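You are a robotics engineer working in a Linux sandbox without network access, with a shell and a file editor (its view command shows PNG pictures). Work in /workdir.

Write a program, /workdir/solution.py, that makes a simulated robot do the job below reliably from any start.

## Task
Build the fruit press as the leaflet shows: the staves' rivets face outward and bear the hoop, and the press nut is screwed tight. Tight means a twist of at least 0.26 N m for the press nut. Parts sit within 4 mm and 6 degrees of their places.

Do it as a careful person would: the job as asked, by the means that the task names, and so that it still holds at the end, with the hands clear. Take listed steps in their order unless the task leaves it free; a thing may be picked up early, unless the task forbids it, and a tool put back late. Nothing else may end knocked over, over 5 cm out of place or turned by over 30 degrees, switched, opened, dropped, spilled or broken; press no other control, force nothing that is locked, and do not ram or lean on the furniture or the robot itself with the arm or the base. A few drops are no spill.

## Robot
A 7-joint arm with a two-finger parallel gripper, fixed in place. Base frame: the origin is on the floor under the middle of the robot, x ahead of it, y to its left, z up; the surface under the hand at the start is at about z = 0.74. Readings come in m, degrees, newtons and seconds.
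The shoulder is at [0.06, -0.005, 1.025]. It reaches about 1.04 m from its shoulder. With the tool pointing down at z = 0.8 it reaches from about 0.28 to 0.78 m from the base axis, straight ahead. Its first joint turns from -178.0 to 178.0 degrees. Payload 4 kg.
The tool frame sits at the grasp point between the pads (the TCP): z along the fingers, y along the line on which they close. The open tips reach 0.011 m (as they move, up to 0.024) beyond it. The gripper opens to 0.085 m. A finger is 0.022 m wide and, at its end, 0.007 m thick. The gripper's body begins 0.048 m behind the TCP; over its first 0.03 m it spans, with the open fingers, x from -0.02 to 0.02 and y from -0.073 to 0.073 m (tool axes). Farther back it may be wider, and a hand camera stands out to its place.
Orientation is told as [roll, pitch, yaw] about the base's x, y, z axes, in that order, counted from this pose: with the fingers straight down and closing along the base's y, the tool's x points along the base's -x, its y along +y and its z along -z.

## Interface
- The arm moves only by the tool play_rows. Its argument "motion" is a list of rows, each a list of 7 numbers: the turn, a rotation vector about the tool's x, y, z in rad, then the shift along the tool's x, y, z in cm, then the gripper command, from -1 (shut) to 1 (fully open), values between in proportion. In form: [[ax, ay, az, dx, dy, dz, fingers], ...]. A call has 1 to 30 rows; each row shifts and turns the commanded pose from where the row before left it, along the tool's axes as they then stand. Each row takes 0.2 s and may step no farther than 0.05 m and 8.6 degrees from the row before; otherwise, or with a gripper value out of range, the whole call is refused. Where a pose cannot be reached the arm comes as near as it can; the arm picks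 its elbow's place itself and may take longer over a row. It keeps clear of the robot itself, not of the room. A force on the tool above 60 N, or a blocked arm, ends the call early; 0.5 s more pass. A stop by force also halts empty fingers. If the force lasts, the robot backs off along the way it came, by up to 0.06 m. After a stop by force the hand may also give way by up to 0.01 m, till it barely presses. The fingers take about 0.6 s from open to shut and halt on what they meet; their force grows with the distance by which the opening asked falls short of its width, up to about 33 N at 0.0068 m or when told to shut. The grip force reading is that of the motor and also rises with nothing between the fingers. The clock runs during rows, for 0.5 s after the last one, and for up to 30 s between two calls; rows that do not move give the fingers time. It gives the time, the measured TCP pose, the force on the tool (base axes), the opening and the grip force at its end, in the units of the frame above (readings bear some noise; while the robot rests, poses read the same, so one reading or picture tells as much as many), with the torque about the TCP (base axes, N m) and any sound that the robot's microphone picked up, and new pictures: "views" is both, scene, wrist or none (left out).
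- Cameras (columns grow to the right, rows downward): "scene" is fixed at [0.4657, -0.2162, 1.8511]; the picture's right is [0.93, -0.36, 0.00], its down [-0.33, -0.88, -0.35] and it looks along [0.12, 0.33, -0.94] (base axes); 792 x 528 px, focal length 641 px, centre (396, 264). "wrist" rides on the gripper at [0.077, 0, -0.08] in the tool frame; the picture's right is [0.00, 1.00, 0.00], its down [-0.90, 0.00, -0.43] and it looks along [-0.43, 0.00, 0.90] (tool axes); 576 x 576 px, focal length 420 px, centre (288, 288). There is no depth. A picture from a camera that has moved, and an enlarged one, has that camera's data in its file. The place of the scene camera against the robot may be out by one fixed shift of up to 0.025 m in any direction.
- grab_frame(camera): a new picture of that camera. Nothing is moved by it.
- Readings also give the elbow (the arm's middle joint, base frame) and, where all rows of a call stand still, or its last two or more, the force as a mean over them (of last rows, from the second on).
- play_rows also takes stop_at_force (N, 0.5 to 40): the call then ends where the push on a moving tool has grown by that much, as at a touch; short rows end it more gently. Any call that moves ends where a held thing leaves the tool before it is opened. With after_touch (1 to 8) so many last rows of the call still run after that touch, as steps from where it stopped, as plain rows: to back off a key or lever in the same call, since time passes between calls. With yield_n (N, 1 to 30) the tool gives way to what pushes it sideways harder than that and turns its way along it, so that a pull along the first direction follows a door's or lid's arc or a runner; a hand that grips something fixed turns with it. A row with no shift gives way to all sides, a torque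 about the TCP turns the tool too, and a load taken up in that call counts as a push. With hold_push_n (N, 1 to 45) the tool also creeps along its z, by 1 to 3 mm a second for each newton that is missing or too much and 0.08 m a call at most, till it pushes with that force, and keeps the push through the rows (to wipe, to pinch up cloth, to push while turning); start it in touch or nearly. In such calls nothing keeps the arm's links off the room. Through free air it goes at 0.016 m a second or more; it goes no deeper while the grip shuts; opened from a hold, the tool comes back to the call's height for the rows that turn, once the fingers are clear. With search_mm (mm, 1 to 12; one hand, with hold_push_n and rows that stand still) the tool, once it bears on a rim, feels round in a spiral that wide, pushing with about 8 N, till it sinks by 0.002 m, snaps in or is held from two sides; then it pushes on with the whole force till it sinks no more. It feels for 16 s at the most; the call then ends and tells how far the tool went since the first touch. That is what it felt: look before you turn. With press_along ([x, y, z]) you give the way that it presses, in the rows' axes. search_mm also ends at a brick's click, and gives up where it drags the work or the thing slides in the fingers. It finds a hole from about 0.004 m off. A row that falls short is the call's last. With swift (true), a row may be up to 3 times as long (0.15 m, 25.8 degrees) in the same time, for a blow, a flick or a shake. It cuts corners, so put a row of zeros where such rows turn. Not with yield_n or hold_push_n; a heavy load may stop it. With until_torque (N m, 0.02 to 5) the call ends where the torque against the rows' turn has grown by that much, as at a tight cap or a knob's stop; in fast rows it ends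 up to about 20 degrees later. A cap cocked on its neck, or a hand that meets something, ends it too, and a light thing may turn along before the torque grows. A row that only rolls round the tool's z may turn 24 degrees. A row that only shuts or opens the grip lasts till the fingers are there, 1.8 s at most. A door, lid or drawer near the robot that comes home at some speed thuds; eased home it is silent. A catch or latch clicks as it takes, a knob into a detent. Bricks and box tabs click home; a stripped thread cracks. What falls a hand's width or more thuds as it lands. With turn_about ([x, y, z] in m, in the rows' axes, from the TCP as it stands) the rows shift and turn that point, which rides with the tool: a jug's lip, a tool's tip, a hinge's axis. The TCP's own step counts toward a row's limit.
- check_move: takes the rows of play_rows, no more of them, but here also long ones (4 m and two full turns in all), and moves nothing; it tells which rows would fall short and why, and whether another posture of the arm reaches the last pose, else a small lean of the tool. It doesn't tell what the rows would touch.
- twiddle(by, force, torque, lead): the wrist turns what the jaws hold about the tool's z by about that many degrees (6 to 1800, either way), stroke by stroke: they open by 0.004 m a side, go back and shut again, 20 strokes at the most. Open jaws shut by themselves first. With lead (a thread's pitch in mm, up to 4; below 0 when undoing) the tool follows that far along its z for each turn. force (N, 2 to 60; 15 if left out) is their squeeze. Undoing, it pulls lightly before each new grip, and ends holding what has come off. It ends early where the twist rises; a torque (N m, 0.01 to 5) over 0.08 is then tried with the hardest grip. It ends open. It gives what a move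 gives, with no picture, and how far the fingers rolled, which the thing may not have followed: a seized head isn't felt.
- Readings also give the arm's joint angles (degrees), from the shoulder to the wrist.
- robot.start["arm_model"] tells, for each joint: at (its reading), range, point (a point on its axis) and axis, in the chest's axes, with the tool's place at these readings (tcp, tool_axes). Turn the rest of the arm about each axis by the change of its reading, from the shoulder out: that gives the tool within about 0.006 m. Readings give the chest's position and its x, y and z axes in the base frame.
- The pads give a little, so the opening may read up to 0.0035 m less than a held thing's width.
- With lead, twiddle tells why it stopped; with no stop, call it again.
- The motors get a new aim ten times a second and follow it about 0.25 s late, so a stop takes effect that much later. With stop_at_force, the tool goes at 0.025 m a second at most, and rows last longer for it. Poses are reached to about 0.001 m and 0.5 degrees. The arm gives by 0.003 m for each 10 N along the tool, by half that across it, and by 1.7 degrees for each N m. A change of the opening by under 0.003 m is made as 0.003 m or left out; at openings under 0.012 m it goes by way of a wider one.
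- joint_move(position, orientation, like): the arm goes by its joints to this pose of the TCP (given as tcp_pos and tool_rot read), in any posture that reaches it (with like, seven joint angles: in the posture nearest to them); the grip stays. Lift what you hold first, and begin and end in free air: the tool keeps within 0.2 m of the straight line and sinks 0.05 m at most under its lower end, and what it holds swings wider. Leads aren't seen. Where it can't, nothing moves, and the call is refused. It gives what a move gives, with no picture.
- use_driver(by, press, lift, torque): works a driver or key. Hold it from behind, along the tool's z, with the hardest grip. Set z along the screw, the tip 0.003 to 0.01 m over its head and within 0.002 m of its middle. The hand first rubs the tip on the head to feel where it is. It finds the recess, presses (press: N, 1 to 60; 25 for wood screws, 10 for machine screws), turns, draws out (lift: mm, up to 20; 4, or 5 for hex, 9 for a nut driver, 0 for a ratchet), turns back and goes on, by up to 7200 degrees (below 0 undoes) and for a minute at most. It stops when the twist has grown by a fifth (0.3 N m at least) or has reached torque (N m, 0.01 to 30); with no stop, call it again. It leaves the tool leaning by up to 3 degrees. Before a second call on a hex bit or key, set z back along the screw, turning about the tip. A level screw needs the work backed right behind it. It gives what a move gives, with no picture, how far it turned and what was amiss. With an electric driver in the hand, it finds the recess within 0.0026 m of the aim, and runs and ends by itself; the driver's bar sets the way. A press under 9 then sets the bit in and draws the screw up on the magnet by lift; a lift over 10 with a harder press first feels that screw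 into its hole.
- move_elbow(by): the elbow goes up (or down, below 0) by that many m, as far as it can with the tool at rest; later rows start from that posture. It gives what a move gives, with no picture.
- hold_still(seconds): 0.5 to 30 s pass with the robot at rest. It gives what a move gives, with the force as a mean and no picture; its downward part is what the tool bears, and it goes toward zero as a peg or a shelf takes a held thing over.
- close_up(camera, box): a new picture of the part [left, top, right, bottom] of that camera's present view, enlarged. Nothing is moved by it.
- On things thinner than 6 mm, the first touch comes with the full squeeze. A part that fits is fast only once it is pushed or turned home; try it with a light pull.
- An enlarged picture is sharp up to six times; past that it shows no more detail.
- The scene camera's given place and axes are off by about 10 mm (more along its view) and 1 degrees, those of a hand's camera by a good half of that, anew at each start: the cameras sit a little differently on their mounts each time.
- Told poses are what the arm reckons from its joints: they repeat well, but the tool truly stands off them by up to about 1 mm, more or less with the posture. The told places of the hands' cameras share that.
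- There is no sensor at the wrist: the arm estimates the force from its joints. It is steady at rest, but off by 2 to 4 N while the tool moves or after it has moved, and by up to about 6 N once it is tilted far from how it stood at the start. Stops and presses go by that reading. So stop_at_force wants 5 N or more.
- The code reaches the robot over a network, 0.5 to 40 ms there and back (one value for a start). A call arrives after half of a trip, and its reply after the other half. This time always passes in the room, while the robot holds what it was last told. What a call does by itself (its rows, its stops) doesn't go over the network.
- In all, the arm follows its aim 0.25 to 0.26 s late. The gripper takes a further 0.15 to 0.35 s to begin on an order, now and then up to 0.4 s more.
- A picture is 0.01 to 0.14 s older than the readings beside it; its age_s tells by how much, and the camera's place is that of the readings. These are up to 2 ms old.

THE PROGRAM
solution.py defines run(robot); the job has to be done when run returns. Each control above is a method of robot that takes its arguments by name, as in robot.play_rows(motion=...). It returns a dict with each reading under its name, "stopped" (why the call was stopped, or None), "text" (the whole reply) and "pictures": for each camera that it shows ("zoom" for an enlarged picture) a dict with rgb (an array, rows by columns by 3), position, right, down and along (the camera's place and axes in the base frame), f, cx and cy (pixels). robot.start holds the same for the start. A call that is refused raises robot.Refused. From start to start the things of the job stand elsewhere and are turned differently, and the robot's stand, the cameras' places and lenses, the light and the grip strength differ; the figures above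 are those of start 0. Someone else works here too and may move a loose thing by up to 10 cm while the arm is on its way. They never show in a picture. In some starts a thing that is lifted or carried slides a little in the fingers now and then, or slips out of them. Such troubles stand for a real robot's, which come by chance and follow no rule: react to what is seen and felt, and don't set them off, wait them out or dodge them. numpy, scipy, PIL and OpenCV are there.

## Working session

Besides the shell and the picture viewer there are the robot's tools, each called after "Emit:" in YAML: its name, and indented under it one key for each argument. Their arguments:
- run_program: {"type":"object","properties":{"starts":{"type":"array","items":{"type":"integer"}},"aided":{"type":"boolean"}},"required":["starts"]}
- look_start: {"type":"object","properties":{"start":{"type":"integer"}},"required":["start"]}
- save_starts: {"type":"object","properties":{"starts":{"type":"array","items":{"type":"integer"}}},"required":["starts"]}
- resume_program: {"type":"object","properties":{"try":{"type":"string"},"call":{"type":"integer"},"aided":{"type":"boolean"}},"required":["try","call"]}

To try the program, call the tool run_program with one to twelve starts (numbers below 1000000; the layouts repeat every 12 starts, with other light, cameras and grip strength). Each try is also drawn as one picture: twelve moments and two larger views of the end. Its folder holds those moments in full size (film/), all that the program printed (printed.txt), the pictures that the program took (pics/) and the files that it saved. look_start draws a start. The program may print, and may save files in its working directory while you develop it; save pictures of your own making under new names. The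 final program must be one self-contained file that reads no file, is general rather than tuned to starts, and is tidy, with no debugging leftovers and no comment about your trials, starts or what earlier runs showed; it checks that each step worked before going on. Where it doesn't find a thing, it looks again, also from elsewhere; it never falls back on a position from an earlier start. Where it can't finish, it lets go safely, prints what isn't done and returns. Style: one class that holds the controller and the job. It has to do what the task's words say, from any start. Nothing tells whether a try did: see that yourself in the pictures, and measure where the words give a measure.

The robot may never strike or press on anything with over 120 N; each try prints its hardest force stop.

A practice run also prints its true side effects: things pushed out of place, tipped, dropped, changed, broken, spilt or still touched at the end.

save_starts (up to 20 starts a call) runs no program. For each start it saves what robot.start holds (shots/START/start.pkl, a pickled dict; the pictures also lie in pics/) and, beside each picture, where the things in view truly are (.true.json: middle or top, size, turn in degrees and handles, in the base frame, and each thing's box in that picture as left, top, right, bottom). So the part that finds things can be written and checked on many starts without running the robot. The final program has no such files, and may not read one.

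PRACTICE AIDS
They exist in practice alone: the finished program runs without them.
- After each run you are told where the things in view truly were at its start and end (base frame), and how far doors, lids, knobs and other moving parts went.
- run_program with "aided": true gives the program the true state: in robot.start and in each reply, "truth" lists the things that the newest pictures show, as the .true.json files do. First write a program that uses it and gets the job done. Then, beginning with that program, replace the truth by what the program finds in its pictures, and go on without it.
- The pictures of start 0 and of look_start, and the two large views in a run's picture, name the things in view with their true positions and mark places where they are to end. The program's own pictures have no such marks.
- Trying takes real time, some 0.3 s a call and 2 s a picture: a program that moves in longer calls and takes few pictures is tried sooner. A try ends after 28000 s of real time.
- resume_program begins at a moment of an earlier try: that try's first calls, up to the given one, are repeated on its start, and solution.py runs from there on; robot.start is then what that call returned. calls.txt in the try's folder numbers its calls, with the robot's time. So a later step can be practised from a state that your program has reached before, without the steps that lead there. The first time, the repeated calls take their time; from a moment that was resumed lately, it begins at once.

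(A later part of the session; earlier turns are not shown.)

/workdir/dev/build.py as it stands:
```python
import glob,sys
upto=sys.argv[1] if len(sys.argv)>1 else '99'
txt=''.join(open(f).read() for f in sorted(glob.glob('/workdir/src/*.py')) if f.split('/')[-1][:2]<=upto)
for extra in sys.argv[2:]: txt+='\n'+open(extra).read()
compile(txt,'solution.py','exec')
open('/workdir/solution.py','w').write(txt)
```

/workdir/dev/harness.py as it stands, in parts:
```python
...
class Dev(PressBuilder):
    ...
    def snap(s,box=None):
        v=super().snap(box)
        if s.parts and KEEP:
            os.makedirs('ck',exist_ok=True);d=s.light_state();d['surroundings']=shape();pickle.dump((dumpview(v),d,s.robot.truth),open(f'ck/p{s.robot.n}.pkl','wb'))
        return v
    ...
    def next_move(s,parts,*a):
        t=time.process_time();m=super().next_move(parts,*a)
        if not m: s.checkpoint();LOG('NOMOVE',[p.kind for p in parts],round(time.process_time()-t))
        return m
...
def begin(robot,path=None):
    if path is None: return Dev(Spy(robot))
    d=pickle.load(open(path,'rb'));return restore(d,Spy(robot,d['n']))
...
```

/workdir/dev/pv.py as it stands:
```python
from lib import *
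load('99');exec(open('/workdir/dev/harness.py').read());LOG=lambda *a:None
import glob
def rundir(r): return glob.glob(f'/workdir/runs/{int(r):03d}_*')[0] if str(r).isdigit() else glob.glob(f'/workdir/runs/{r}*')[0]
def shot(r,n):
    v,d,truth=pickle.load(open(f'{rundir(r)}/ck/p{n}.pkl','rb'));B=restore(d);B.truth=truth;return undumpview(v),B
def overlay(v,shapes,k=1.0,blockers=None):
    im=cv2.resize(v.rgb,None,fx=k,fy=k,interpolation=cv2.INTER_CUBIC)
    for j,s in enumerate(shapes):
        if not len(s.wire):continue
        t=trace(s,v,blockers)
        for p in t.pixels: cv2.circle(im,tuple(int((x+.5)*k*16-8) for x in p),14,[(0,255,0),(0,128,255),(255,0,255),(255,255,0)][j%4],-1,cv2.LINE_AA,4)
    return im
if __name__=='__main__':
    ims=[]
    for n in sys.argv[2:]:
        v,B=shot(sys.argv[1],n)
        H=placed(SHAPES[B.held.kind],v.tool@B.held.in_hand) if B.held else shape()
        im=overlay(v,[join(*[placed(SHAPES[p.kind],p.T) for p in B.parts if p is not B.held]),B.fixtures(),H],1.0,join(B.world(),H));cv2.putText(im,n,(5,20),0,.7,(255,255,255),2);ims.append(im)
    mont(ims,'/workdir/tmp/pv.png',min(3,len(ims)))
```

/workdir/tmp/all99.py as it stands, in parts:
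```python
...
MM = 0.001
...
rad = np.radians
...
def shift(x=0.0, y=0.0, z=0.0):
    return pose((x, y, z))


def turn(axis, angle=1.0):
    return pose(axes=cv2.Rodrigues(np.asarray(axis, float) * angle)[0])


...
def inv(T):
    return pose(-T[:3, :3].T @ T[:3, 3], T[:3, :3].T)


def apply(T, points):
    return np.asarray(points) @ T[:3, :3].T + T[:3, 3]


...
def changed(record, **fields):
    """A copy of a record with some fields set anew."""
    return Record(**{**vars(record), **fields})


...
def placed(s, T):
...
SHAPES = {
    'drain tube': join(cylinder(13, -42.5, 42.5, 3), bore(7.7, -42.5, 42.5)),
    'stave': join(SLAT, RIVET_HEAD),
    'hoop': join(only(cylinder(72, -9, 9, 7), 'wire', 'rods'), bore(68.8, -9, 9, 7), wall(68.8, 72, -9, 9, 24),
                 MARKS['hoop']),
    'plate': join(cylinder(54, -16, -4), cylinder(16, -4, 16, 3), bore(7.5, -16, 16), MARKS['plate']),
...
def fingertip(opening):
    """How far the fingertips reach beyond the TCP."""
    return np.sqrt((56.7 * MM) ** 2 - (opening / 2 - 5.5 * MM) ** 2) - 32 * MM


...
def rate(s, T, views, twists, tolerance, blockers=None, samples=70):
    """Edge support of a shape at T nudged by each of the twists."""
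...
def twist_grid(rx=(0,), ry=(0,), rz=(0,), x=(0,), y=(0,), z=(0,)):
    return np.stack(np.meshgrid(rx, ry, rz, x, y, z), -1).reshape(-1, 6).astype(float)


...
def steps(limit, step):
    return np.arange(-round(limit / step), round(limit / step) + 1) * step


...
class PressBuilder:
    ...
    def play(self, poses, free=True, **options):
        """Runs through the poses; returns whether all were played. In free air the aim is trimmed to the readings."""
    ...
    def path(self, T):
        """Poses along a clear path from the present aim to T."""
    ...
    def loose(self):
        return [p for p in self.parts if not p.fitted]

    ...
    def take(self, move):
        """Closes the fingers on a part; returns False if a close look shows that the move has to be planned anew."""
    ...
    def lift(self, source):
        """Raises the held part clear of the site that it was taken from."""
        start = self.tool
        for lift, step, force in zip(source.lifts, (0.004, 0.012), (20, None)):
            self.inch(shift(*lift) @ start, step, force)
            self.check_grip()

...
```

```bash
cd /workdir; cat dev/harness.py dev/t2.py | head -150
```

```text
import fcntl,ctypes,resource,time,pickle,traceback,os
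def lean(v): return np.arccos(np.clip(v[2],-1,1))
def dumpview(v): return dict(rgb=v.rgb,f=v.f,centre=v.centre,eye=v.eye,tool=getattr(v,'tool',None),hand=vars(v.hand),grey=v.grey)
def undumpview(v):
    w=make_view(dict(rgb=v['rgb'],f=v['f'],cx=v['centre'][0]+.5,cy=v['centre'][1]+.5),v['eye'],Record(**v['hand']),v['grey']);w.tool=v['tool'];return w
class Spy:
    def __init__(s,robot,n=0): s.robot=robot;s.start=robot.start;s.Refused=robot.Refused;s.n=n;s.pics=0;s.truth=[]
    def __getattr__(s,name):
        def f(**k):
            t0=time.time();r=getattr(s.robot,name)(**k);s.n+=1;SPENT[name]=SPENT.get(name,0)+time.time()-t0
            if r.get('truth'): s.truth=r['truth']
            if r.get('pictures'): s.pics+=1
            if name=='hold_still' and abs(r['moment'][2])>.4: LOG('   hold Mz',r['moment'][2])
            if name=='play_rows':
                LOG(f"   #{s.n} r{len(k['motion'])} {' '.join(f'{a[:6]}={b}' for a,b in k.items() if a!='motion')} t{r['clock']} F{r['wrist_force']} Mz{r['moment'][2]} w{r['width']*1000:.1f} z{r['tcp_pos'][2]} {(r['stopped'] or '')[:70]} {r.get('sound') or ''}")
            return r
        return f
def LOG(*a):
    with open('log.txt','a') as f: print(*a,file=f)
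def mm(v): return np.round(np.asarray(v)*1000,1).tolist()
def dtw(A,B):
    t=twist_between(A,B);return f'{np.round(np.degrees(t[:3]),1).tolist()} {mm(t[3:])}'
class Dev(PressBuilder):
    def light_state(s):
        d={k:v for k,v in vars(s).items() if k not in('robot','views','reading')}
        d['reading']={k:v for k,v in s.reading.items() if k not in('pictures','truth')}
        d['parts']=[Record(**{**vars(p),'views':[],'is_held':p is s.held}) for p in s.parts];d['missing']=[Record(**{**vars(p),'views':[]}) for p in s.missing];d['held']=None
        d['surroundings']=shape(cloud=s.surroundings.cloud.astype(np.float32))
        return d
    def checkpoint(s,tag=''):
        d=s.light_state();os.makedirs('ck',exist_ok=True)
        for p,q in zip(s.parts,d['parts']):
            for v in p.views[:6]:
                if not hasattr(v,'file'):
                    v.file=os.path.abspath(f'ck/v{s.robot.n}_{id(v)}.pkl');pickle.dump(dumpview(v),open(v.file,'wb'))
                q.views.append(v.file)
        d['n']=s.robot.n;pickle.dump(d,open(f'ck/{s.robot.n}.pkl','wb'));LOG(f'CHECKPOINT {s.robot.n} {tag} clock {s.reading["clock"]} real {time.time()-T0:.0f} cpu {time.process_time():.0f} rss {resource.getrusage(0).ru_maxrss//1024} { {k[:4]:round(v) for k,v in SPENT.items()} }')
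    def snap(s,box=None):
        v=super().snap(box)
        if s.parts and KEEP:
            os.makedirs('ck',exist_ok=True);d=s.light_state();d['surroundings']=shape();pickle.dump((dumpview(v),d,s.robot.truth),open(f'ck/p{s.robot.n}.pkl','wb'))
        return v
    def confirm(s,part,view,*a):
        T=part.T
        try: super().confirm(part,view,*a)
        finally: LOG(f'  p{s.robot.n} confirm {part.kind} credit {part.credit:.2f} {dtw(T,part.T)}',part.signs.round(1) if part.kind=='stave' else '')
    def measure_hold(s,view):
        T=s.held.in_hand;super().measure_hold(view);LOG(f'  p{s.robot.n} hold credit {s.held.credit:.2f} {dtw(T,s.held.in_hand)}')
    def sight(s,site,view):
        T=super().sight(site,view);LOG(f'  p{s.robot.n} sight {mm(T[:3,3]-site.T[:3,3])}');return T
    def bring(s,T,height,step,force=None):
        h=super().bring(T,height,step,force);LOG(f'  bring {height*1000:.1f} -> {dtw(T,s.held.T)}');return h
    def take_stock(s,views,centre,reach,least):
        n=[p for p in s.parts];os.makedirs('ck',exist_ok=True)
        for v in views:
            v.file=os.path.abspath(f'ck/v{s.robot.n}_{id(v)}.pkl');pickle.dump(dumpview(v),open(v.file,'wb'))
        pickle.dump(([v.file for v in views],centre,reach,s.light_state()),open(f'ck/s{s.robot.n}.pkl','wb'))
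        with open('/tmp/stock.lock','w') as lock:
            fcntl.flock(lock,fcntl.LOCK_EX);super().take_stock(views,centre,reach,least);ctypes.CDLL('libc.so.6').malloc_trim(0)
        LOG(f'  stock s{s.robot.n} {len(views)} views; new',[(p.kind[:5],round(float(p.credit),2),np.round(1000*apply(inv(s.press),p.T[:3,3])).astype(int).tolist(),int(p.sure),int(p.fitted)) for p in s.parts if not any(p is q for q in n)],'lacking',{k:v for k,v in s.lacking().items() if v})
    def make(s,m):
        if m.way=='push': t=f"push {mm(m.slide@s.press[:3,:3])} l{np.degrees(lean(-(m.part.T@m.grasp)[:3,2])):.0f}"
        else:
            a,b=m.part.T@m.grasp,m.target.T@m.grasp
            t=f"{m.part.kind}>{m.target.name} {m.way} c{m.cost:.1f} w{m.width*1000:.0f} g{m.gap*1000:.0f} l{np.degrees(lean(-a[:3,2])):.0f}/{np.degrees(lean(-b[:3,2])):.0f} sure {m.part.sure} to {mm(apply(inv(s.press),m.target.T[:3,3]))}"
        s.checkpoint();LOG('MOVE',t,'from',mm(apply(inv(s.press),m.part.T[:3,3])))
        super().make(m)
    def advance(s):
        try: return super().advance()
        except Exception as e:
            LOG('TROUBLE',s.robot.n,repr(e))
            if not isinstance(e,(RuntimeError,s.robot.Refused)): LOG(traceback.format_exc())
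            raise
    def follow_base(s,v):
        T=s.base;super().follow_base(v)
        if not np.allclose(T,s.base): LOG('TROUBLE base drift',dtw(T,s.base))
    def screw(s,n): s.checkpoint();LOG('SCREW',mm(n.T[2,3]-s.press[2,3]));super().screw(n)
    def search(s,p): s.checkpoint();LOG('SEARCH',p.kind,p.searches,mm(apply(inv(s.press),p.T[:3,3])));super().search(p)
    def inspect(s,p): s.checkpoint();LOG('INSPECT',p.signs.round(1),mm(apply(inv(s.press),p.T[:3,3])));super().inspect(p)
    def review(s):
        s.checkpoint();P=[p for p in s.parts if p.fitted];super().review()
        LOG('REVIEW',[(p.kind[:2],round(float(p.credit),2),int(p.fitted),round(float(p.signs[0]-p.signs[1:].max()),1))+min([(round(1000*float(apart(p.T,T)[0]),1),round(float(np.degrees(min(apart(p.T,T@R)[1] for R in likenesses(p.kind,120)))),1)) for T in seats_of(p.kind,s.base)]) for p in P])
    def refuge(s): s.checkpoint();r=super().refuge();LOG('REFUGE',r.name,mm(apply(inv(s.press),r.T[:3,3])));return r
    def next_move(s,parts,*a):
        t=time.process_time();m=super().next_move(parts,*a)
        if not m: s.checkpoint();LOG('NOMOVE',[p.kind for p in parts],round(time.process_time()-t))
        return m
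def restore(d,robot=None):
    B=Dev.__new__(Dev);B.drift=np.eye(4);B.balked=False;B.surveys=1;B.__dict__.update(d);B.views=[];B.robot=robot;B.surroundings=shape(cloud=B.surroundings.cloud.astype(float))
    cache={}
    for p in B.parts:
        for f in p.views:
            if f not in cache: cache[f]=undumpview(pickle.load(open(f,'rb')));cache[f].file=f
        p.views=[cache[f] for f in p.views]
        if p.is_held: B.held=p
    return B
def begin(robot,path=None):
    if path is None: return Dev(Spy(robot))
    d=pickle.load(open(path,'rb'));return restore(d,Spy(robot,d['n']))
SPENT={};T0=time.time();KEEP=True
def run(robot):
    B=begin(robot);B.build();B.checkpoint('end')
```

```bash
cd /workdir; n=$(grep -n "MOVE hoop" runs/051_start2139/log.txt | head -1 | cut -d: -f1); sed -n "$((n-2)),$((n+75))p" runs/051_start2139/log.txt | cut -c1-190
```

```text
REVIEW [('st', 0.66, 1, 5.6, 0.4, 0.6), ('dr', 0.76, 1, 0.0, 0.6, 0.2), ('st', 0.69, 1, 6.5, 0.4, 0.3), ('st', 0.65, 1, 8.7, 0.9, 0.2), ('st', 0.68, 1, 7.7, 0.4, 0.8), ('st', 0.64, 1, 7.5, 0
CHECKPOINT 1183  clock 1600.3 real 1688 cpu 140 rss 571 {'play': 1104, 'hold': 158, 'grab': 121, 'clos': 3}
MOVE hoop>press firm c2.5 w12 g7 l15/15 sure True to [0.0, 0.0, 70.5] from [235.3, 78.2, -47.9]
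   #1184 r18  t1607.7 F[0.3, -1.1, 0.8] Mz-0.05 w26.0 z0.8472  
  p1186 confirm hoop credit 0.80 [0.0, 0.2, -0.0] [-0.0, -0.0, -0.3] 
   #1187 r3  t1609.9 F[0.0, 0.2, 0.1] Mz-0.1 w26.0 z0.8089  
   #1188 r5 stop_a=8 t1611.4 F[0.4, -1.4, 0.9] Mz0.0 w26.0 z0.7871  
   #1189 r4 stop_a=6 t1612.7 F[0.0, -1.1, 0.6] Mz0.02 w26.0 z0.7792  
   #1190 r1  t1614.0 F[-0.5, -1.3, 0.5] Mz0.06 w12.0 z0.7793  
   #1191 r4 stop_a=20 t1615.3 F[-0.4, -0.6, -1.7] Mz0.03 w12.0 z0.7923  
   #1192 r3  t1616.6 F[0.1, 0.2, -0.7] Mz-0.13 w12.0 z0.8239  
   #1193 r30  t1623.3 F[-0.9, -1.2, 14.0] Mz0.01 w12.0 z0.9604  
  p1195 hold credit 0.45 [-0.0, -0.4, 0.0] [-0.6, 0.0, 0.9]
   #1196 r1  t1625.7 F[-0.2, 1.8, -2.8] Mz0.07 w12.0 z0.9682  
  p1198 hold credit 0.40 [-0.0, -0.1, 0.0] [-0.4, 0.1, 0.3]
   #1199 r1  t1628.4 F[0.9, 2.1, 10.7] Mz-0.12 w12.0 z0.9585  
TROUBLE 1199 RuntimeError('the hoop has slid too far in the fingers')
CHECKPOINT 1199  clock 1628.4 real 1719 cpu 142 rss 571 {'play': 1129, 'hold': 161, 'grab': 122, 'clos': 3}
REFUGE flat [260.0, 60.0, -44.3]
   #1200 r24  t1634.0 F[-1.0, -0.8, 2.4] Mz-0.2 w12.0 z0.9475 stopped in row 24: the force on the tool passed its limit at 90 N (the 
TROUBLE 1200 RuntimeError('the arm was stopped: stopped in row 24: the force on the tool passed its limit at 90 N (the readings are from after the stop); the commanded pose is now the measur
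CHECKPOINT 1200  clock 1634.0 real 1726 cpu 143 rss 571 {'play': 1136, 'hold': 161, 'grab': 122, 'clos': 3}
REFUGE flat [260.0, 60.0, -36.4]
   #1201 r4  t1635.5 F[0.6, -0.4, 2.1] Mz-0.09 w12.0 z0.9466 stopped in row 4: the force on the tool passed its limit at 88 N (the  
TROUBLE 1201 RuntimeError('the arm was stopped: stopped in row 4: the force on the tool passed its limit at 88 N (the readings are from after the stop); the commanded pose is now the measure
   #1202 r9 stop_a=8 t1637.8 F[0.5, -0.1, -3.7] Mz-0.39 w12.0 z0.9849  
CHECKPOINT 1202  clock 1637.8 real 1733 cpu 143 rss 571 {'play': 1141, 'hold': 161, 'grab': 122, 'clos': 3}
REFUGE flat [280.0, 40.0, -27.8]
   #1203 r9  t1640.0 F[0.7, -1.8, 3.9] Mz-0.15 w18.0 z0.9392 stopped in row 7: the force on the tool passed its limit at 69 N (the  
TROUBLE 1203 RuntimeError('the arm was stopped: stopped in row 7: the force on the tool passed its limit at 69 N (the readings are from after the stop); the commanded pose is now the measure
CHECKPOINT 1203  clock 1640.0 real 1736 cpu 143 rss 571 {'play': 1145, 'hold': 161, 'grab': 122, 'clos': 3}
REFUGE flat [260.0, 60.0, -33.9]
   #1204 r13  t1643.5 F[-0.3, -1.2, 3.2] Mz-0.08 w11.6 z0.9064 stopped in row 9: the force on the tool passed its limit at 65 N (the  
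TROUBLE 1204 RuntimeError('the arm was stopped: stopped in row 9: the force on the tool passed its limit at 65 N (the readings are from after the stop); the commanded pose is now the measure
CHECKPOINT 1204  clock 1643.5 real 1744 cpu 145 rss 571 {'play': 1151, 'hold': 161, 'grab': 122, 'clos': 3}
REFUGE flat [260.0, 60.0, -42.8]
   #1205 r4  t1646.0 F[-1.6, -1.7, 2.5] Mz-0.12 w13.6 z0.9101 stopped in row 4: the force on the tool passed its limit at 80 N (the  
TROUBLE 1205 RuntimeError('the arm was stopped: stopped in row 4: the force on the tool passed its limit at 80 N (the readings are from after the stop); the commanded pose is now the measure
CHECKPOINT 1205  clock 1646.0 real 1749 cpu 146 rss 571 {'play': 1156, 'hold': 161, 'grab': 122, 'clos': 3}
REFUGE flat [280.0, 40.0, -42.5]
   #1206 r13  t1650.0 F[-0.2, 0.7, 0.3] Mz-0.14 w0.0 z0.8317 stopped in row 12: the held thing left the tool; the commanded pose is 
   #1207 r1  t1651.1 F[-0.1, 0.8, 0.4] Mz-0.14 w18.8 z0.8317  
TROUBLE 1207 RuntimeError('the hoop has slipped out of the fingers')
   #1208 r9 stop_a=8 t1653.4 F[-0.2, 0.1, -0.2] Mz-0.11 w18.8 z0.8722  
CHECKPOINT 1208  clock 1653.4 real 1760 cpu 147 rss 571 {'play': 1165, 'hold': 161, 'grab': 122, 'clos': 3}
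SEARCH hoop 0 [282.8, 55.4, 2.0]
   #1209 r6  t1655.2 F[-0.1, 0.1, -1.5] Mz-0.19 w18.8 z1.0123  
   #1212 r6  t1658.0 F[1.0, 0.7, -1.0] Mz-0.1 w18.8 z0.9837  
   #1215 r4  t1660.4 F[0.9, 0.0, -1.6] Mz-0.04 w18.8 z0.9431  
   #1218 r25  t1667.1 F[-0.9, 0.1, -0.4] Mz-0.03 w18.8 z0.9845  
   #1221 r16  t1672.1 F[0.6, 0.1, 0.1] Mz-0.17 w18.8 z0.9822  
   #1224 r4  t1674.5 F[0.7, -1.4, -0.6] Mz0.04 w18.8 z0.9412  
  stock s1226 6 views; new [] lacking {'hoop': 1}
CHECKPOINT 1226  clock 1675.5 real 1778 cpu 153 rss 571 {'play': 1172, 'hold': 164, 'grab': 125, 'clos': 3}
SEARCH hoop 1 [282.8, 55.4, 2.0]
   #1227 r4  t1682.4 F[0.6, 0.5, -1.8] Mz-0.23 w18.8 z1.0483  
   #1230 r4  t1684.8 F[0.2, 0.3, 1.0] Mz-0.33 w18.8 z0.9936  
   #1233 r10  t1688.4 F[-0.8, 0.4, -0.3] Mz-0.25 w18.8 z1.0681  
   #1236 r4  t1690.8 F[1.8, 0.2, 0.1] Mz-0.24 w18.8 z1.0171  
   #1239 r8  t1694.7 F[0.3, 0.2, 0.0] Mz-0.18 w18.8 z1.0491  
   #1242 r13  t1699.7 F[1.7, -1.1, 0.0] Mz0.02 w18.8 z1.0351  
   #1245 r5  t1702.3 F[0.1, 1.1, -1.0] Mz-0.17 w18.8 z1.0349  
   #1248 r25  t1708.9 F[-0.3, 0.7, -0.2] Mz-0.21 w18.8 z1.0171  
   #1251 r4  t1711.4 F[0.5, 0.5, -1.2] Mz0.06 w18.8 z0.9507  
  stock s1253 9 views; new [('hoop', 0.64, [247, -143, -37], 1, 0)] lacking {}
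CHECKPOINT 1253  clock 1712.4 real 1814 cpu 169 rss 571 {'play': 1183, 'hold': 168, 'grab': 130, 'clos': 3}
   #1254 r6  t1729.7 F[0.2, 0.9, 0.0] Mz0.06 w18.8 z0.9689  
   #1257 r8  t1732.9 F[-0.2, 0.7, 0.5] Mz-0.38 w18.8 z0.9692  
   #1260 r20  t1739.2 F[-1.2, -0.3, 0.4] Mz-0.26 w18.8 z1.0523  
   #1263 r5  t1742.6 F[0.4, -0.6, -0.6] Mz-0.06 w18.8 z1.0535  
   #1266 r16  t1747.4 F[1.5, -0.2, -0.7] Mz-0.21 w18.8 z1.0113  
REVIEW [('st', 0.61, 1, 5.9, 0.2, 0.8), ('dr', 0.8, 1, 0.0, 0.8, 0.1), ('st', 0.69, 1, 8.3, 0.7, 0.9), ('st', 0.64, 1, 10.0, 0.4, 0.2), ('st', 0.66, 1, 9.8, 0.4, 0.4), ('st', 0.67, 1, 7.5, 0
CHECKPOINT 1268  clock 1748.4 real 1833 cpu 171 rss 571 {'play': 1195, 'hold': 170, 'grab': 133, 'clos': 3}
MOVE hoop>press firm c2.2 w12 g7 l14/15 sure True to [0.0, 0.0, 70.5] from [246.5, -142.5, -36.6]
   #1269 r18  t1754.5 F[0.8, -0.9, 0.3] Mz-0.12 w26.0 z0.8752  
  p1271 confirm hoop credit 0.70 [-0.1, -0.1, 0.1] [0.1, 0.0, 0.2] 
   #1272 r3  t1756.7 F[-0.6, 0.2, -0.6] Mz-0.07 w26.0 z0.836  
   #1273 r5 stop_a=8 t1758.2 F[0.5, -0.7, 0.5] Mz0.11 w26.0 z0.8157  
```

```bash
cd /workdir/dev; cat pv2.py | head -20; python3 pv2.py 051_start2139:1186,1195,1198 2>&1 | tail -3
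```

```text
from pv import *
ims=[]
for a in sys.argv[1:]:
  r,ns=a.split(':')
  for n in ns.split(','):
    v,B=shot(r,n)
    H=placed(SHAPES[B.held.kind],v.tool@B.held.in_hand) if B.held else shape()
    im=overlay(v,[join(*[placed(SHAPES[p.kind],p.T) for p in B.parts if p is not B.held]),B.fixtures(),H],1.0,join(B.world(),H));cv2.putText(im,str(n),(5,20),0,.7,(255,255,255),2);ims.append(im)
mont(ims,'/workdir/tmp/pv.png',min(4,len(ims)),0.8 if len(ims)>3 else 1)
```

View /workdir/tmp/pv.png

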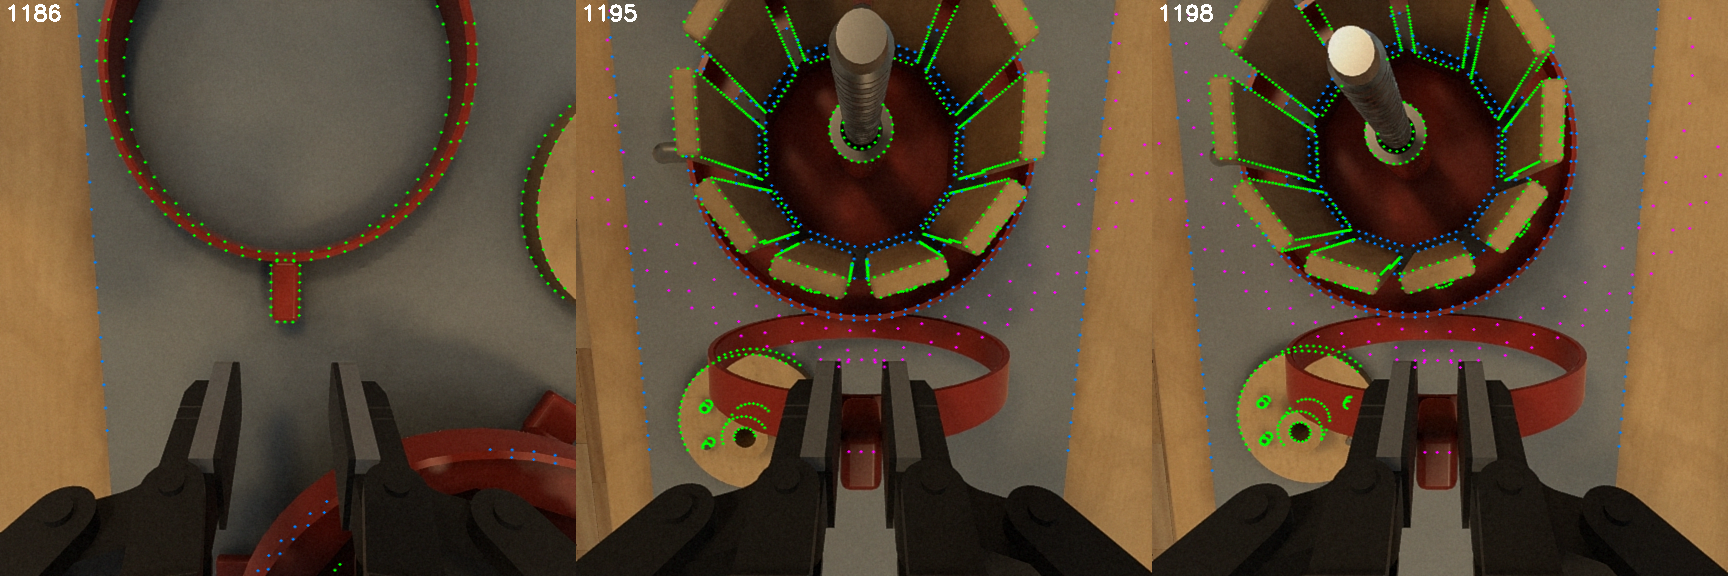

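```bash
cd /workdir; for f in runs/0[2-5]*/log.txt; do awk -v f=$(basename $(dirname $f)) '/^MOVE/{h=($2 ~ /^hoop>/); if(h){m=$2" "$4" "$5" "$7; first=1}} h&&first&&/hold credit/{print f,m,$4,$6; first=0} h&&/^TROUBLE/{print f,"   ",substr($0,1,90); h=0}' $f; done | awk '{k=$1; $1=""; print k,$0}' > tmp/hoop.txt; wc -l tmp/hoop.txt; grep -c -v TROUBLE tmp/hoop.txt; grep TROUBLE tmp/hoop.txt | cut -c1-120; grep -v TROUBLE tmp/hoop.txt | awk '{a=$NF; gsub(",","",a); if (a<0) a=-a; if (a>2 || $(NF-1)<0.6) print}'; echo; grep -l "passed its limit" runs/0[2-5]*/log.txt
```

```text
104 tmp/hoop.txt
88
022_start22  TROUBLE 2678 RuntimeError('the fingers did not close on the hoop as they should')
025_start41  TROUBLE 954 RuntimeError('the hoop has slipped out of the fingers')
033_start66  TROUBLE chaos drop hoop [236.3, 77.9, -3.2]
033_start66  TROUBLE 1322 RuntimeError('the hoop has slipped out of the fingers')
033_start66  TROUBLE 1356 RuntimeError('the hoop has slid too far in the fingers')
033_start67  TROUBLE chaos drop hoop [195.8, 91.1, 185.7]
033_start70  TROUBLE chaos drop hoop [270.0, 65.1, -2.6]
033_start72  TROUBLE chaos drop hoop [235.5, 84.7, 64.8]
036_start73  TROUBLE chaos drop hoop [129.6, 57.2, 238.2]
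036_start73  TROUBLE chaos drop hoop [80.2, 167.7, 400.0]
036_start73  TROUBLE 1527 RuntimeError('there is no clear path')
036_start78  TROUBLE chaos drop hoop [105.5, 102.1, 433.2]
039_start85  TROUBLE 1165 RuntimeError('the hoop has slipped out of the fingers')
040_start95  TROUBLE 1007 RuntimeError('the fingers did not close on the hoop as they should')
041_start1203  TROUBLE 976 RuntimeError('the hoop has slipped out of the fingers')
051_start2139  TROUBLE 1199 RuntimeError('the hoop has slid too far in the fingers')
026_start59  hoop>press c1.2 w12 l15/15 0.79 -6.4,
031_start52  hoop>press c1.2 w12 l15/15 0.76 -3.9,
033_start66  hoop>press c3.8 w12 l45/45 0.38 0.5,
033_start72  hoop>press c1.7 w12 l16/15 0.77 -5.8,
051_start2139  hoop>press c2.5 w12 l15/15 0.45 -0.4,
051_start2139  hoop>press c2.2 w12 l14/15 0.81 -9.9,

runs/051_start2139/log.txt
```

```bash
cd /workdir; grep -h "slid too far" runs/0[2-5]*/log.txt | cut -d" " -f3- | sort | uniq -c; grep -H "slid too far" runs/0[3-5]*/log.txt | cut -c6-100; cat src/25_things.py | sed -n 1,159p | grep -n -A12 "def clearance"
```

```text
      1 RuntimeError('the block has slid too far in the fingers')
      2 RuntimeError('the hoop has slid too far in the fingers')
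     22 RuntimeError('the stave has slid too far in the fingers')
      1 washer has slid too far in the fingers')
031_start50/log.txt:TROUBLE 397 RuntimeError('the stave has slid too far in the fingers')
033_start66/log.txt:TROUBLE 1356 RuntimeError('the hoop has slid too far in the fingers')
037_start65/log.txt:TROUBLE RuntimeError('the washer has slid too far in the fingers')
041_start1204/log.txt:TROUBLE 632 RuntimeError('the stave has slid too far in the fingers')
051_start2023/log.txt:TROUBLE 486 RuntimeError('the stave has slid too far in the fingers')
051_start2139/log.txt:TROUBLE 1199 RuntimeError('the hoop has slid too far in the fingers')
149:def clearance(solids, T, cloud, press, horizon=0.05):
150-    """How near the solids, set at the pose T, come to the cloud or the ground, up to the horizon."""
151-    if not hasattr(solids, 'span'):
152-        solids.span = corners(solids)
153-    span = apply(T, solids.span)
154-    gap = min(horizon, (span[:, 2] - ground(press, span)).min())
155-    near = cloud[((cloud > span.min(0) - horizon) & (cloud < span.max(0) + horizon)).all(1)]
156-    near = apply(inv(T), near)
157-    near = near[((near > solids.span.min(0) - horizon) & (near < solids.span.max(0) + horizon)).all(1)]
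158-    return min(gap, distances(near, solids).min()) if len(near) else gap
159-
```

```bash
cd /workdir/dev; cat pv.py | head -30; cat > hs.py <<'EOF'
from pv import *
import re
for d in sorted(glob.glob('/workdir/runs/0[345]*/log.txt')):
    L=open(d).read().split('\n');r=d.split('/')[3]
    for i,l in enumerate(L):
        if l.startswith('MOVE hoop>press'):
            hs=[]
            for m in L[i+1:]:
                if m.startswith(('MOVE','TROUBLE','CHECKPOINT')): break
                g=re.match(r'\s+p(\d+) hold credit (\S+) \[(\S+), (\S+),',m)
                if g: hs.append((int(g[1]),float(g[2]),float(g[4])))
            if not hs: continue
            try: v,B=shot(r,str(hs[0][0]))
            except Exception as e: continue
            G=inv(B.held.in_hand);tip=apply(G,(0,0,fingertip(.012)))
            s=np.sign(tip[0]);up=np.sign(-G[2,2])
            print(r,l.split()[3],'tip r %.1f z %.1f'%(abs(tip[0])*1000,tip[2]*up*1000),'lean %.0f'%np.degrees(np.arcsin(G[0,2]*s)),'cam',int(np.sign(G[0,0]*s)),[h[2] for h in hs])
EOF
python3 hs.py
```

```text
from lib import *
load('99');exec(open('/workdir/dev/harness.py').read());LOG=lambda *a:None
import glob
def rundir(r): return glob.glob(f'/workdir/runs/{int(r):03d}_*')[0] if str(r).isdigit() else glob.glob(f'/workdir/runs/{r}*')[0]
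def shot(r,n):
    v,d,truth=pickle.load(open(f'{rundir(r)}/ck/p{n}.pkl','rb'));B=restore(d);B.truth=truth;return undumpview(v),B
def overlay(v,shapes,k=1.0,blockers=None):
    im=cv2.resize(v.rgb,None,fx=k,fy=k,interpolation=cv2.INTER_CUBIC)
    for j,s in enumerate(shapes):
        if not len(s.wire):continue
        t=trace(s,v,blockers)
        for p in t.pixels: cv2.circle(im,tuple(int((x+.5)*k*16-8) for x in p),14,[(0,255,0),(0,128,255),(255,0,255),(255,255,0)][j%4],-1,cv2.LINE_AA,4)
    return im
if __name__=='__main__':
    ims=[]
    for n in sys.argv[2:]:
        v,B=shot(sys.argv[1],n)
        H=placed(SHAPES[B.held.kind],v.tool@B.held.in_hand) if B.held else shape()
        im=overlay(v,[join(*[placed(SHAPES[p.kind],p.T) for p in B.parts if p is not B.held]),B.fixtures(),H],1.0,join(B.world(),H));cv2.putText(im,n,(5,20),0,.7,(255,255,255),2);ims.append(im)
    mont(ims,'/workdir/tmp/pv.png',min(3,len(ims)))
031_start49 c1.2 tip r 84.3 z -4.6 lean -15 cam -1 [-0.4, -0.5]
031_start52 c1.2 tip r 85.5 z -4.0 lean -15 cam -1 [-3.9, -0.4]
031_start53 c1.2 tip r 84.9 z -4.8 lean -15 cam -1 [-0.2, -0.4]
031_start54 c1.2 tip r 85.2 z -5.5 lean -15 cam -1 [-0.1, -0.3]
031_start60 c1.3 tip r 85.1 z -4.7 lean -15 cam -1 [0.3, -0.4]
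032_start61 c1.3 tip r 84.7 z -5.2 lean -15 cam -1 [-0.3, -0.3]
032_start62 c1.2 tip r 85.0 z -3.9 lean -15 cam -1 [-0.3, -0.5]
032_start63 c1.2 tip r 84.9 z -4.8 lean -15 cam -1 [0.2, -0.7]
032_start64 c1.3 tip r 85.0 z -2.7 lean -15 cam -1 [0.2, -0.7]
032_start68 c1.2 tip r 84.9 z -6.3 lean -15 cam -1 [-0.4, -0.2]
032_start69 c1.2 tip r 84.9 z -6.5 lean -15 cam -1 [-0.6, -0.6]
033_start65 c1.3 tip r 85.2 z -3.1 lean -15 cam -1 [-0.3, -0.4]
033_start66 c3.8 tip r 93.2 z 3.5 lean -45 cam -1 [0.5, 0.0]
033_start67 c1.2 tip r 84.9 z -3.8 lean -15 cam -1 [0.2, -0.2]
033_start70 c2.0 tip r 85.8 z -7.1 lean -0 cam -1 [0.6, 0.2]
033_start72 c1.7 tip r 85.6 z -2.6 lean -15 cam -1 [-5.8, -0.4]
036_start73 c3.1 tip r 85.2 z -4.3 lean -15 cam -1 [0.7, 0.0]
036_start75 c2.4 tip r 84.5 z -5.5 lean -15 cam -1 [-0.7, -0.3]
036_start76 c2.4 tip r 84.2 z -6.2 lean -15 cam -1 [0.0, -0.3]
039_start79 c2.4 tip r 83.5 z -5.0 lean -15 cam -1 [-0.2, -0.3]
039_start80 c2.4 tip r 85.0 z -6.5 lean -15 cam -1 [-0.4, -0.2]
039_start81 c2.5 tip r 84.7 z -5.2 lean -15 cam -1 [-0.1, 0.0]
039_start82 c2.4 tip r 84.7 z -6.5 lean -15 cam -1 [-0.8, -0.4]
039_start84 c2.5 tip r 84.3 z -5.9 lean -15 cam -1 [-0.6, -0.8]
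039_start85 c3.3 tip r 85.8 z -6.1 lean -0 cam -1 [-0.2, 0.9]
040_start86 c2.5 tip r 84.7 z -3.5 lean -15 cam -1 [0.4, 0.1]
040_start87 c2.4 tip r 84.4 z -6.2 lean -15 cam -1 [-0.5, -0.7]
040_start88 c2.5 tip r 84.0 z -4.6 lean -15 cam -1 [0.1, -0.3]
040_start89 c2.8 tip r 84.4 z -3.8 lean -15 cam -1 [0.1, -0.1]
040_start90 c2.5 tip r 84.3 z -4.9 lean -15 cam -1 [0.2, -0.4]
040_start95 c2.5 tip r 84.8 z -4.2 lean -15 cam -1 [0.7, 0.1]
041_start1200 c2.5 tip r 84.8 z -4.9 lean -15 cam -1 [-0.6, -0.6]
041_start1201 c2.5 tip r 85.0 z -4.6 lean -15 cam -1 [-0.2, -0.3]
041_start1202 c2.5 tip r 84.9 z -4.5 lean -15 cam -1 [-1.5, -0.3]
041_start1203 c2.5 tip r 85.3 z -3.3 lean -15 cam -1 [0.2, -0.4]
041_start1205 c2.8 tip r 84.2 z -4.9 lean -15 cam -1 [0.0, -0.3]
050_start1204 c2.5 tip r 85.8 z -4.7 lean -15 cam -1 [0.6, 0.1]
050_start2036 c2.5 tip r 84.5 z -5.2 lean -15 cam -1 [0.1, -0.5]
050_start2037 c2.5 tip r 84.6 z -4.4 lean -15 cam -1 [-1.6, -0.1]
050_start2054 c2.5 tip r 84.8 z -4.7 lean -15 cam -1 [-0.2, -0.4]
050_start2084 c2.5 tip r 84.9 z -4.3 lean -15 cam -1 [-0.2, -0.4]
050_start2094 c2.4 tip r 83.5 z -5.3 lean -15 cam -1 [0.2, 0.2]
051_start2023 c2.5 tip r 85.4 z -5.0 lean -15 cam -1 [-0.1, -0.5]
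051_start2062 c2.6 tip r 85.5 z -3.7 lean -15 cam -1 [-0.0, -0.6]
051_start2075 c2.4 tip r 84.4 z -4.9 lean -15 cam -1 [-0.1, -0.4]
051_start2093 c2.6 tip r 84.1 z -4.3 lean -15 cam -1 [-0.4, -0.6]
051_start2139 c2.5 tip r 84.4 z -5.4 lean -15 cam -1 [-0.4, -0.1]
051_start2139 c2.2 tip r 83.1 z -9.7 lean -15 cam -1 [-9.9, -8.3]
051_start2140 c2.4 tip r 83.8 z -5.8 lean -15 cam -1 [-0.1, -0.2]
```

```bash
cd /workdir; cat > tmp/t_h.py <<'EOT'
def run(robot):
    B=begin(robot,'/workdir/runs/051_start2139/ck/1183.pkl')
    m=B.next_move([p for p in B.loose() if p.kind=='hoop']);B.take(m)
    def look(tag):
        v=B.snap();T=B.held.in_hand;best=None
        for a in range(-100,31,2):
            P=shift(z=0.02)@turn(Y,rad(a))@shift(z=-0.02)@T
            own=[changed(v,eye=B.mount,hand=placed(v.hand,inv(v.tool)))]
            c=rate(SHAPES['hoop'],P,own,twist_grid(x=steps(.006,.002),z=steps(.006,.002)),1.5*MM).max()
            best=max(best or (0,0),(c,a))
        r=B.reading;print(tag,r['clock'],'swing',best,'ff',r['finger_force'],'F',r['wrist_force'],'M',r['moment'],'w',r['width'])
    look('grip');B.lift(m.source);look('lift')
    B.reading=B.robot.hold_still(seconds=5);look('5s')
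    P=B.path(shift(*m.target.lifts[-1])@m.target.T@inv(B.held.in_hand));print(len(P))
    for i in range(0,len(P),5):
        B.play(P[i:i+5]);look(i)
EOT
python3 dev/build.py 99 dev/harness.py tmp/t_h.py
```

```text
(no output)
```

Emit:
resume_program:
  try: "051_start2139"
  call: 1183

```text
start 2139: the program ran to its end; ended at 1640 s after 33 calls; force stops 0; side effects: press hoop is still touched; press stave9 does not stay where it was left; press hoop does not stay where it was left; picture: runs/052_start2139/film.png
truly, at the start (base frame, m): press stave middle [0.323, 0.366, 0.757], turned -156.0 degrees; press stave middle [0.198, 0.66, 0.795], turned -126.0 degrees; press stave middle [0.319, 0.448, 0.757], turned -121.0 degrees; press stave middle [0.51, 0.521, 0.757], turned -126.0 degrees; press stave middle [0.123, 0.52, 0.754], turned -4.0 degrees; press stave middle [0.199, 0.426, 0.757], turned -151.0 degrees; press stave middle [0.44, 0.44, 0.757], turned -136.0 degrees; press stave middle [0.565, 0.526, 0.795], turned 128.0 degrees; press stave middle [0.256, 0.688, 0.795], turned -140.0 degrees; press stave middle [0.273, 0.609, 0.756], turned 67.0 degrees; pressing block middle [0.407, 0.68, 0.758], turned -26.0 degrees; pressing block middle [0.279, 0.322, 0.769], turned 127.0 degrees; drain tube middle [0.422, 0.583, 0.793], turned 166.0 degrees; press hoop middle [0.745, 0.186, 0.76], turned -45.0 degrees; pressing plate middle [0.601, 0.106, 0.767], turned -45.0 degrees; thrust disc middle [0.858, 0.049, 0.757], turned 174.0 degrees
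truly, at the end (base frame, m): press stave middle [0.594, 0.344, 0.865], turned 172.0 degrees; press stave middle [0.624, 0.329, 0.843], turned 130.0 degrees; press stave middle [0.561, 0.336, 0.885], turned -148.0 degrees; press stave middle [0.529, 0.269, 0.894], turned -85.0 degrees; press stave middle [0.605, 0.225, 0.837], turned 32.0 degrees; press stave middle [0.544, 0.234, 0.879], turned -51.0 degrees; press stave middle [0.634, 0.292, 0.831], turned 94.0 degrees; press stave middle [0.63, 0.254, 0.826], turned 65.0 degrees; press stave middle [0.572, 0.218, 0.858], turned -8.0 degrees; press stave middle [0.535, 0.307, 0.896], turned -115.0 degrees; pressing block middle [0.407, 0.68, 0.758], turned -26.0 degrees; pressing block middle [0.279, 0.322, 0.769], turned 127.0 degrees; drain tube middle [0.576, 0.283, 0.851], turned 133.0 degrees; press hoop middle [0.612, 0.23, 0.878], turned 19.0 degrees; pressing plate middle [0.601, 0.106, 0.767], turned -45.0 degrees; thrust disc middle [0.858, 0.049, 0.757], turned 174.0 degrees
grip 1613.8 swing (np.float64(0.7288124696109233), 0) ff 21.9 F [1.4, 0.2, 1.0] M [-0.24, 0.15, -0.2] w 0.012
lift 1617.6 swing (np.float64(0.7380059759049681), -16) ff 22.3 F [-0.3, -0.1, -1.8] M [-0.18, -0.06, -0.21] w 0.012
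5s 1623.4 swing (np.float64(0.7317082850193793), -16) ff 22.0 F [-0.5, 0.0, -1.7] M [-0.17, -0.07, -0.2] w 0.012
30
0 1626.3 swing (np.float64(0.36829710248660713), -74) ff 22.0 F [-1.3, -0.7, 2.7] M [0.13, -0.1, -0.11] w 0.012
5 1629.0 swing (np.float64(0.2923959672422521), -88) ff 21.8 F [0.5, -0.1, -2.5] M [-0.06, -0.02, -0.01] w 0.012
10 1631.8 swing (np.float64(0.3205394368112852), -88) ff 21.6 F [-0.5, 0.3, -3.3] M [-0.34, -0.09, -0.14] w 0.012
15 1634.5 swing (np.float64(0.3428264972659068), -88) ff 22.3 F [0.7, 0.1, -2.3] M [-0.16, 0.05, -0.02] w 0.012
20 1637.2 swing (np.float64(0.30903976465187616), -88) ff 21.6 F [0.4, -0.8, -1.2] M [0.14, 0.25, 0.06] w 0.012
25 1640.0 swing (np.float64(0.23441609530136323), -46) ff 22.0 F [0.0, -1.7, 34.5] M [0.02, -0.94, -0.47] w 0.0144
```

```bash
cd /workdir/dev; sed -i "s/print(r,l.split()\[3\],/print(r,B.reading['finger_force'],/" hs.py; python3 hs.py | sort -k2 -n | cut -c1-100 | awk '{print $1,$2,$5,$7,$12,$13}' | column -c 160
```

```text
bash: column: command not found
```

```bash
cd /workdir; cat src/25_things.py
```

```text
# ---------------------------------------------------------------- the press, its parts and the hand
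# The press's frame: origin in the middle of the socket ring's top, x along the board toward the washer's stand,
# y away from the spout. Every part's frame has its origin in the middle and z up as the part is fitted.

TABLE, BOARD, RACK_TOP, PAN_FLOOR = -69 * MM, -58 * MM, -42 * MM, -22 * MM
BOARD_HALF = np.array([430, 165]) * MM
TABLE_FRONT, SOCKET_RADIUS = -209 * MM, 61.5 * MM
RACK_SLOTS = [(-273 + 56 * k, y) for y in (5, 95) for k in range(-2, 3)]
RIVET = np.array([0, 7.5, 25]) * MM
NUT_BAR = 5 * MM


def decagon(apothem):
    return [bearing(np.pi / 5 * k)[:2] * apothem / np.cos(np.pi / 10) for k in range(10)]


RING = join(border(decagon(70.4), 0), border(decagon(52.6), 0, -1),
            ring_of(border(rectangle(0, 61.5, 30.8, 9.8), 0, -1), 10),
            rim(100, -6, step=8), rim(97, -6, out=-1, step=8), only(cylinder(7, -22, 154), 'rods', 'drums', 'cloud'))
RACKS = join(*[cuboid((-410, -136), (y - 14, y + 14), (-58, -42), 1, 8) for y in (5, 95)],
             *[border(rectangle(x, y, 32.5, 11), -42, -1) for x, y in RACK_SLOTS])
BOARD_EDGE = border(rectangle(0, 0, 860, 330), -58, step=12)
STANDS = join(cylinder(6.5, -58, -40, at=(-360, -95)), cuboid((368, 388), (-95, -55), (-58, -50), 1))
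LEDGES = join(border(rectangle(0, 0, 860, 330), -58, step=4), edge((-700, -209, -69), (700, -209, -69), Z, -Y))
PAN = join(ring_of(only(cuboid((-17, 17), (52.6, 70.4), (-22, 0)), 'cloud'), 10), wall(97, 100, -23, -6, 32),
           only(cylinder(94, -30, -22), 'drums', 'cloud'),
           only(cuboid((-5, 5), (-131, -98), (-32, -13)), 'boxes', 'cloud'))
FOOT = join(cuboid((-12, 12), (92, 114), (-58, -50), 1), cuboid((-12, 12), (70, 92), (-58, -30), 1))
BASE = join(RING, PAN, ring_of(only(FOOT, 'boxes', 'cloud'), 3))
BENCH = join(RACKS, BOARD_EDGE, STANDS, shape(cloud=LEDGES.wire[:, :3]),
             block_of((-430, 430), (-165, 165), (-69, -58)), block_of((-800, 800), (-209, 500), (-100, -69)))

SLAT = cuboid((-15, 15), (-4.5, 4.5), (-55, 55), 1.7, 4)
SLAT_END = border(rectangle(0, 0, 30, 9), 55, 1, 1.7, 1.5)
RIVET_HEAD = placed(cylinder(3.5, 4.5, 10.5, 2), shift(z=RIVET[2]) @ turn(X, -np.pi / 2))
NUT_ARM = join(only(placed(cylinder(5, 16, 46), shift(z=NUT_BAR) @ turn(Y, np.pi / 2)), 'rods', 'drums', 'cloud'),
               only(cylinder(8, -3, 13, at=(54, 0)), 'cloud'), shape(balls=np.array([54, 0, 5, 8.8]) * MM))
# What shows how a round part is turned.
MARKS = {'hoop': ring_of(cuboid((71, 98), (-6, 6), (-9, 9), 1.7, 4), 2), 'press nut': ring_of(NUT_ARM, 2),
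         'plate': join(*[cylinder(3, -4, 3, 2, (x, y)) for x in (-15, 15) for y in (-32, 32)])}
SHAPES = {
    'drain tube': join(cylinder(13, -42.5, 42.5, 3), bore(7.7, -42.5, 42.5)),
    'stave': join(SLAT, RIVET_HEAD),
    'hoop': join(only(cylinder(72, -9, 9, 7), 'wire', 'rods'), bore(68.8, -9, 9, 7), wall(68.8, 72, -9, 9, 24),
                 MARKS['hoop']),
    'plate': join(cylinder(54, -16, -4), cylinder(16, -4, 16, 3), bore(7.5, -16, 16), MARKS['plate']),
    'block': join(cuboid((-27, 27), (-11, 11), (-18, 18), 0.9, 4),
                  *[rim(3.6, up * 18, up, 0, 1.5, (x, 0)) for x in (-15, 15) for up in (-1, 1)]),
    'thrust disc': join(cylinder(29, -6, 6, 4), bore(7.4, -6, 6)),
    'washer': join(cylinder(18, -1.5, 1.5, 3), bore(7.6, -1.5, 1.5)),
    'press nut': join(cylinder(16, -15, 15, 3), bore(7.5, -15, 15), MARKS['press nut']),
}
# The parts in the leaflet's order.
COUNTS = {'drain tube': 1, 'stave': 10, 'hoop': 1, 'plate': 1, 'block': 2, 'thrust disc': 1, 'washer': 1,
          'press nut': 1}
FINISHES = {'drain tube': 'dotted', 'stave': 'pale wood', 'hoop': 'red', 'plate': 'pale wood', 'block': 'brown wood',
            'thrust disc': 'iron', 'washer': 'brass', 'press nut': 'red'}


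def shapes_of(parts):
    """The parts as one shape, each where it lies."""
    return join(*[placed(SHAPES[p.kind], p.T) for p in parts])


def circle(radius, z):
    return [radius * bearing(a) + z * Z for a in rad([0, 90, 180, 270, 45, 135, 225, 315])]


# Points that lie well inside a part's outline from wherever it is seen.
CORES = {kind: np.array(points) * MM for kind, points in {
    'drain tube': [(0, 0, z) for z in (-28, -14, 0, 14, 28)],
    'stave': [(x, 0, z) for x in (-9, 9) for z in (-47, -16, 8, 47)],
    'hoop': circle(70.4, 3), 'plate': circle(44, -6), 'block': [(x, 0, z) for x in (-22, 0, 22) for z in (-9, 9)],
    'thrust disc': circle(19, 3), 'washer': circle(13, 1), 'press nut': circle(10, -3)}.items()}

FULL_OPENING = 85.2 * MM


def fingertip(opening):
    """How far the fingertips reach beyond the TCP."""
    return np.sqrt((56.7 * MM) ** 2 - (opening / 2 - 5.5 * MM) ** 2) - 32 * MM


@functools.cache
def hand_shape(opening_mm):
    """The gripper with its cameras and the wrist, in the tool's frame."""
    pad, tip = opening_mm / 2, fingertip(opening_mm * MM) / MM
    crank = rad(38 - 0.48 * opening_mm)

    def link(a, b, half_width):
        a, b = np.array([0, *a]), np.array([0, *b])
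        half = np.linalg.norm(b - a) / 2 + 4
        bar = block_of((-half_width, half_width), (-6, 6), (-half, half))
        return placed(bar, frame((a + b) / 2 * MM, b - a, X))

    finger = join(block_of((-11, 11), (pad, pad + 7), (tip - 38, tip)),
                  block_of((-7.5, 7.5), (pad + 7, pad + 13.5), (tip - 38, tip - 6)),
                  link((pad + 8, tip - 44), (pad + 27, tip - 49), 14), link((pad + 6, tip - 54), (13, -80), 19.5),
                  link((pad + 27, tip - 50), (30.6 + 32 * np.cos(crank), -85 + 32 * np.sin(crank)), 14))
    return join(ring_of(finger, 2),
                block_of((-20, 20), (-26, 26), (-70, -48)), block_of((-20, 20), (-44, 44), (-100, -64)),
                block_of((-14, 14), (-66, 66), (-96, -72)), block_of((-57, -32), (-15, 15), (-122, -80)),
                block_of((62, 98), (-15, 15), (-120, -82)), block_of((30, 75), (-8, 8), (-135, -100)),
                block_of((25, 76), (-46, 46), (-172, -134)),
                shape(drums=[np.r_[0, 0, -0.148, Z, 0.050, 0.039], np.r_[0, 0, -0.275, Z, 0.077, 0.050]]))


def hand_at(opening):
    return hand_shape(int(round(min(opening, FULL_OPENING) / MM)))


def hand_in_view(opening):
    """The fingers and the palm, which the wrist camera sees."""
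    return shape(boxes=hand_at(opening).boxes[:13])


def distances(points, solids):
    """From each point to the nearest of the solids; below zero inside one."""
    best = np.full(len(points), 9.0)
    if len(solids.boxes):
        axes = solids.boxes[:, 3:12].reshape(-1, 3, 3)
        over = np.abs(axes @ points.T - axes @ solids.boxes[:, :3, None]) - solids.boxes[:, 12:, None]
        best = (np.sqrt((np.maximum(over, 0) ** 2).sum(1)) + np.minimum(over.max(1), 0)).min(0)
    for drum in solids.drums:
        d = points - drum[:3]
        along = d @ drum[3:6]
        a, b = np.abs(along) - drum[6], np.sqrt(np.maximum(dot(d, d) - along ** 2, 0)) - drum[7]
        best = np.minimum(best, np.hypot(np.maximum(a, 0), np.maximum(b, 0)) + np.minimum(np.maximum(a, b), 0))
    return best


def corners(solids):
    """Points that span the solids."""
    signs = np.array(list(itertools.product((-1, 1), repeat=3)))
    points = [box[:3] + (signs * box[12:]) @ box[3:12].reshape(3, 3) for box in solids.boxes]
    for drum in solids.drums:
        ring = [np.r_[bearing(a)[:2] * drum[7], z * drum[6]] for a in np.arange(12) * np.pi / 6 for z in (-1, 1)]
        points.append(apply(frame(drum[:3], drum[3:6], (0.8, 0.5, 0.3)), ring))
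    return np.concatenate(points)


def ground(press, points):
    """Height of the board or the table under each point."""
    local = apply(inv(press), points)
    return press[2, 3] + np.where((np.abs(local[..., :2]) < BOARD_HALF).all(-1), BOARD, TABLE)


def clearance(solids, T, cloud, press, horizon=0.05):
    """How near the solids, set at the pose T, come to the cloud or the ground, up to the horizon."""
    if not hasattr(solids, 'span'):
        solids.span = corners(solids)
    span = apply(T, solids.span)
    gap = min(horizon, (span[:, 2] - ground(press, span)).min())
    near = cloud[((cloud > span.min(0) - horizon) & (cloud < span.max(0) + horizon)).all(1)]
    near = apply(inv(T), near)
    near = near[((near > solids.span.min(0) - horizon) & (near < solids.span.max(0) + horizon)).all(1)]
    return min(gap, distances(near, solids).min()) if len(near) else gap
```

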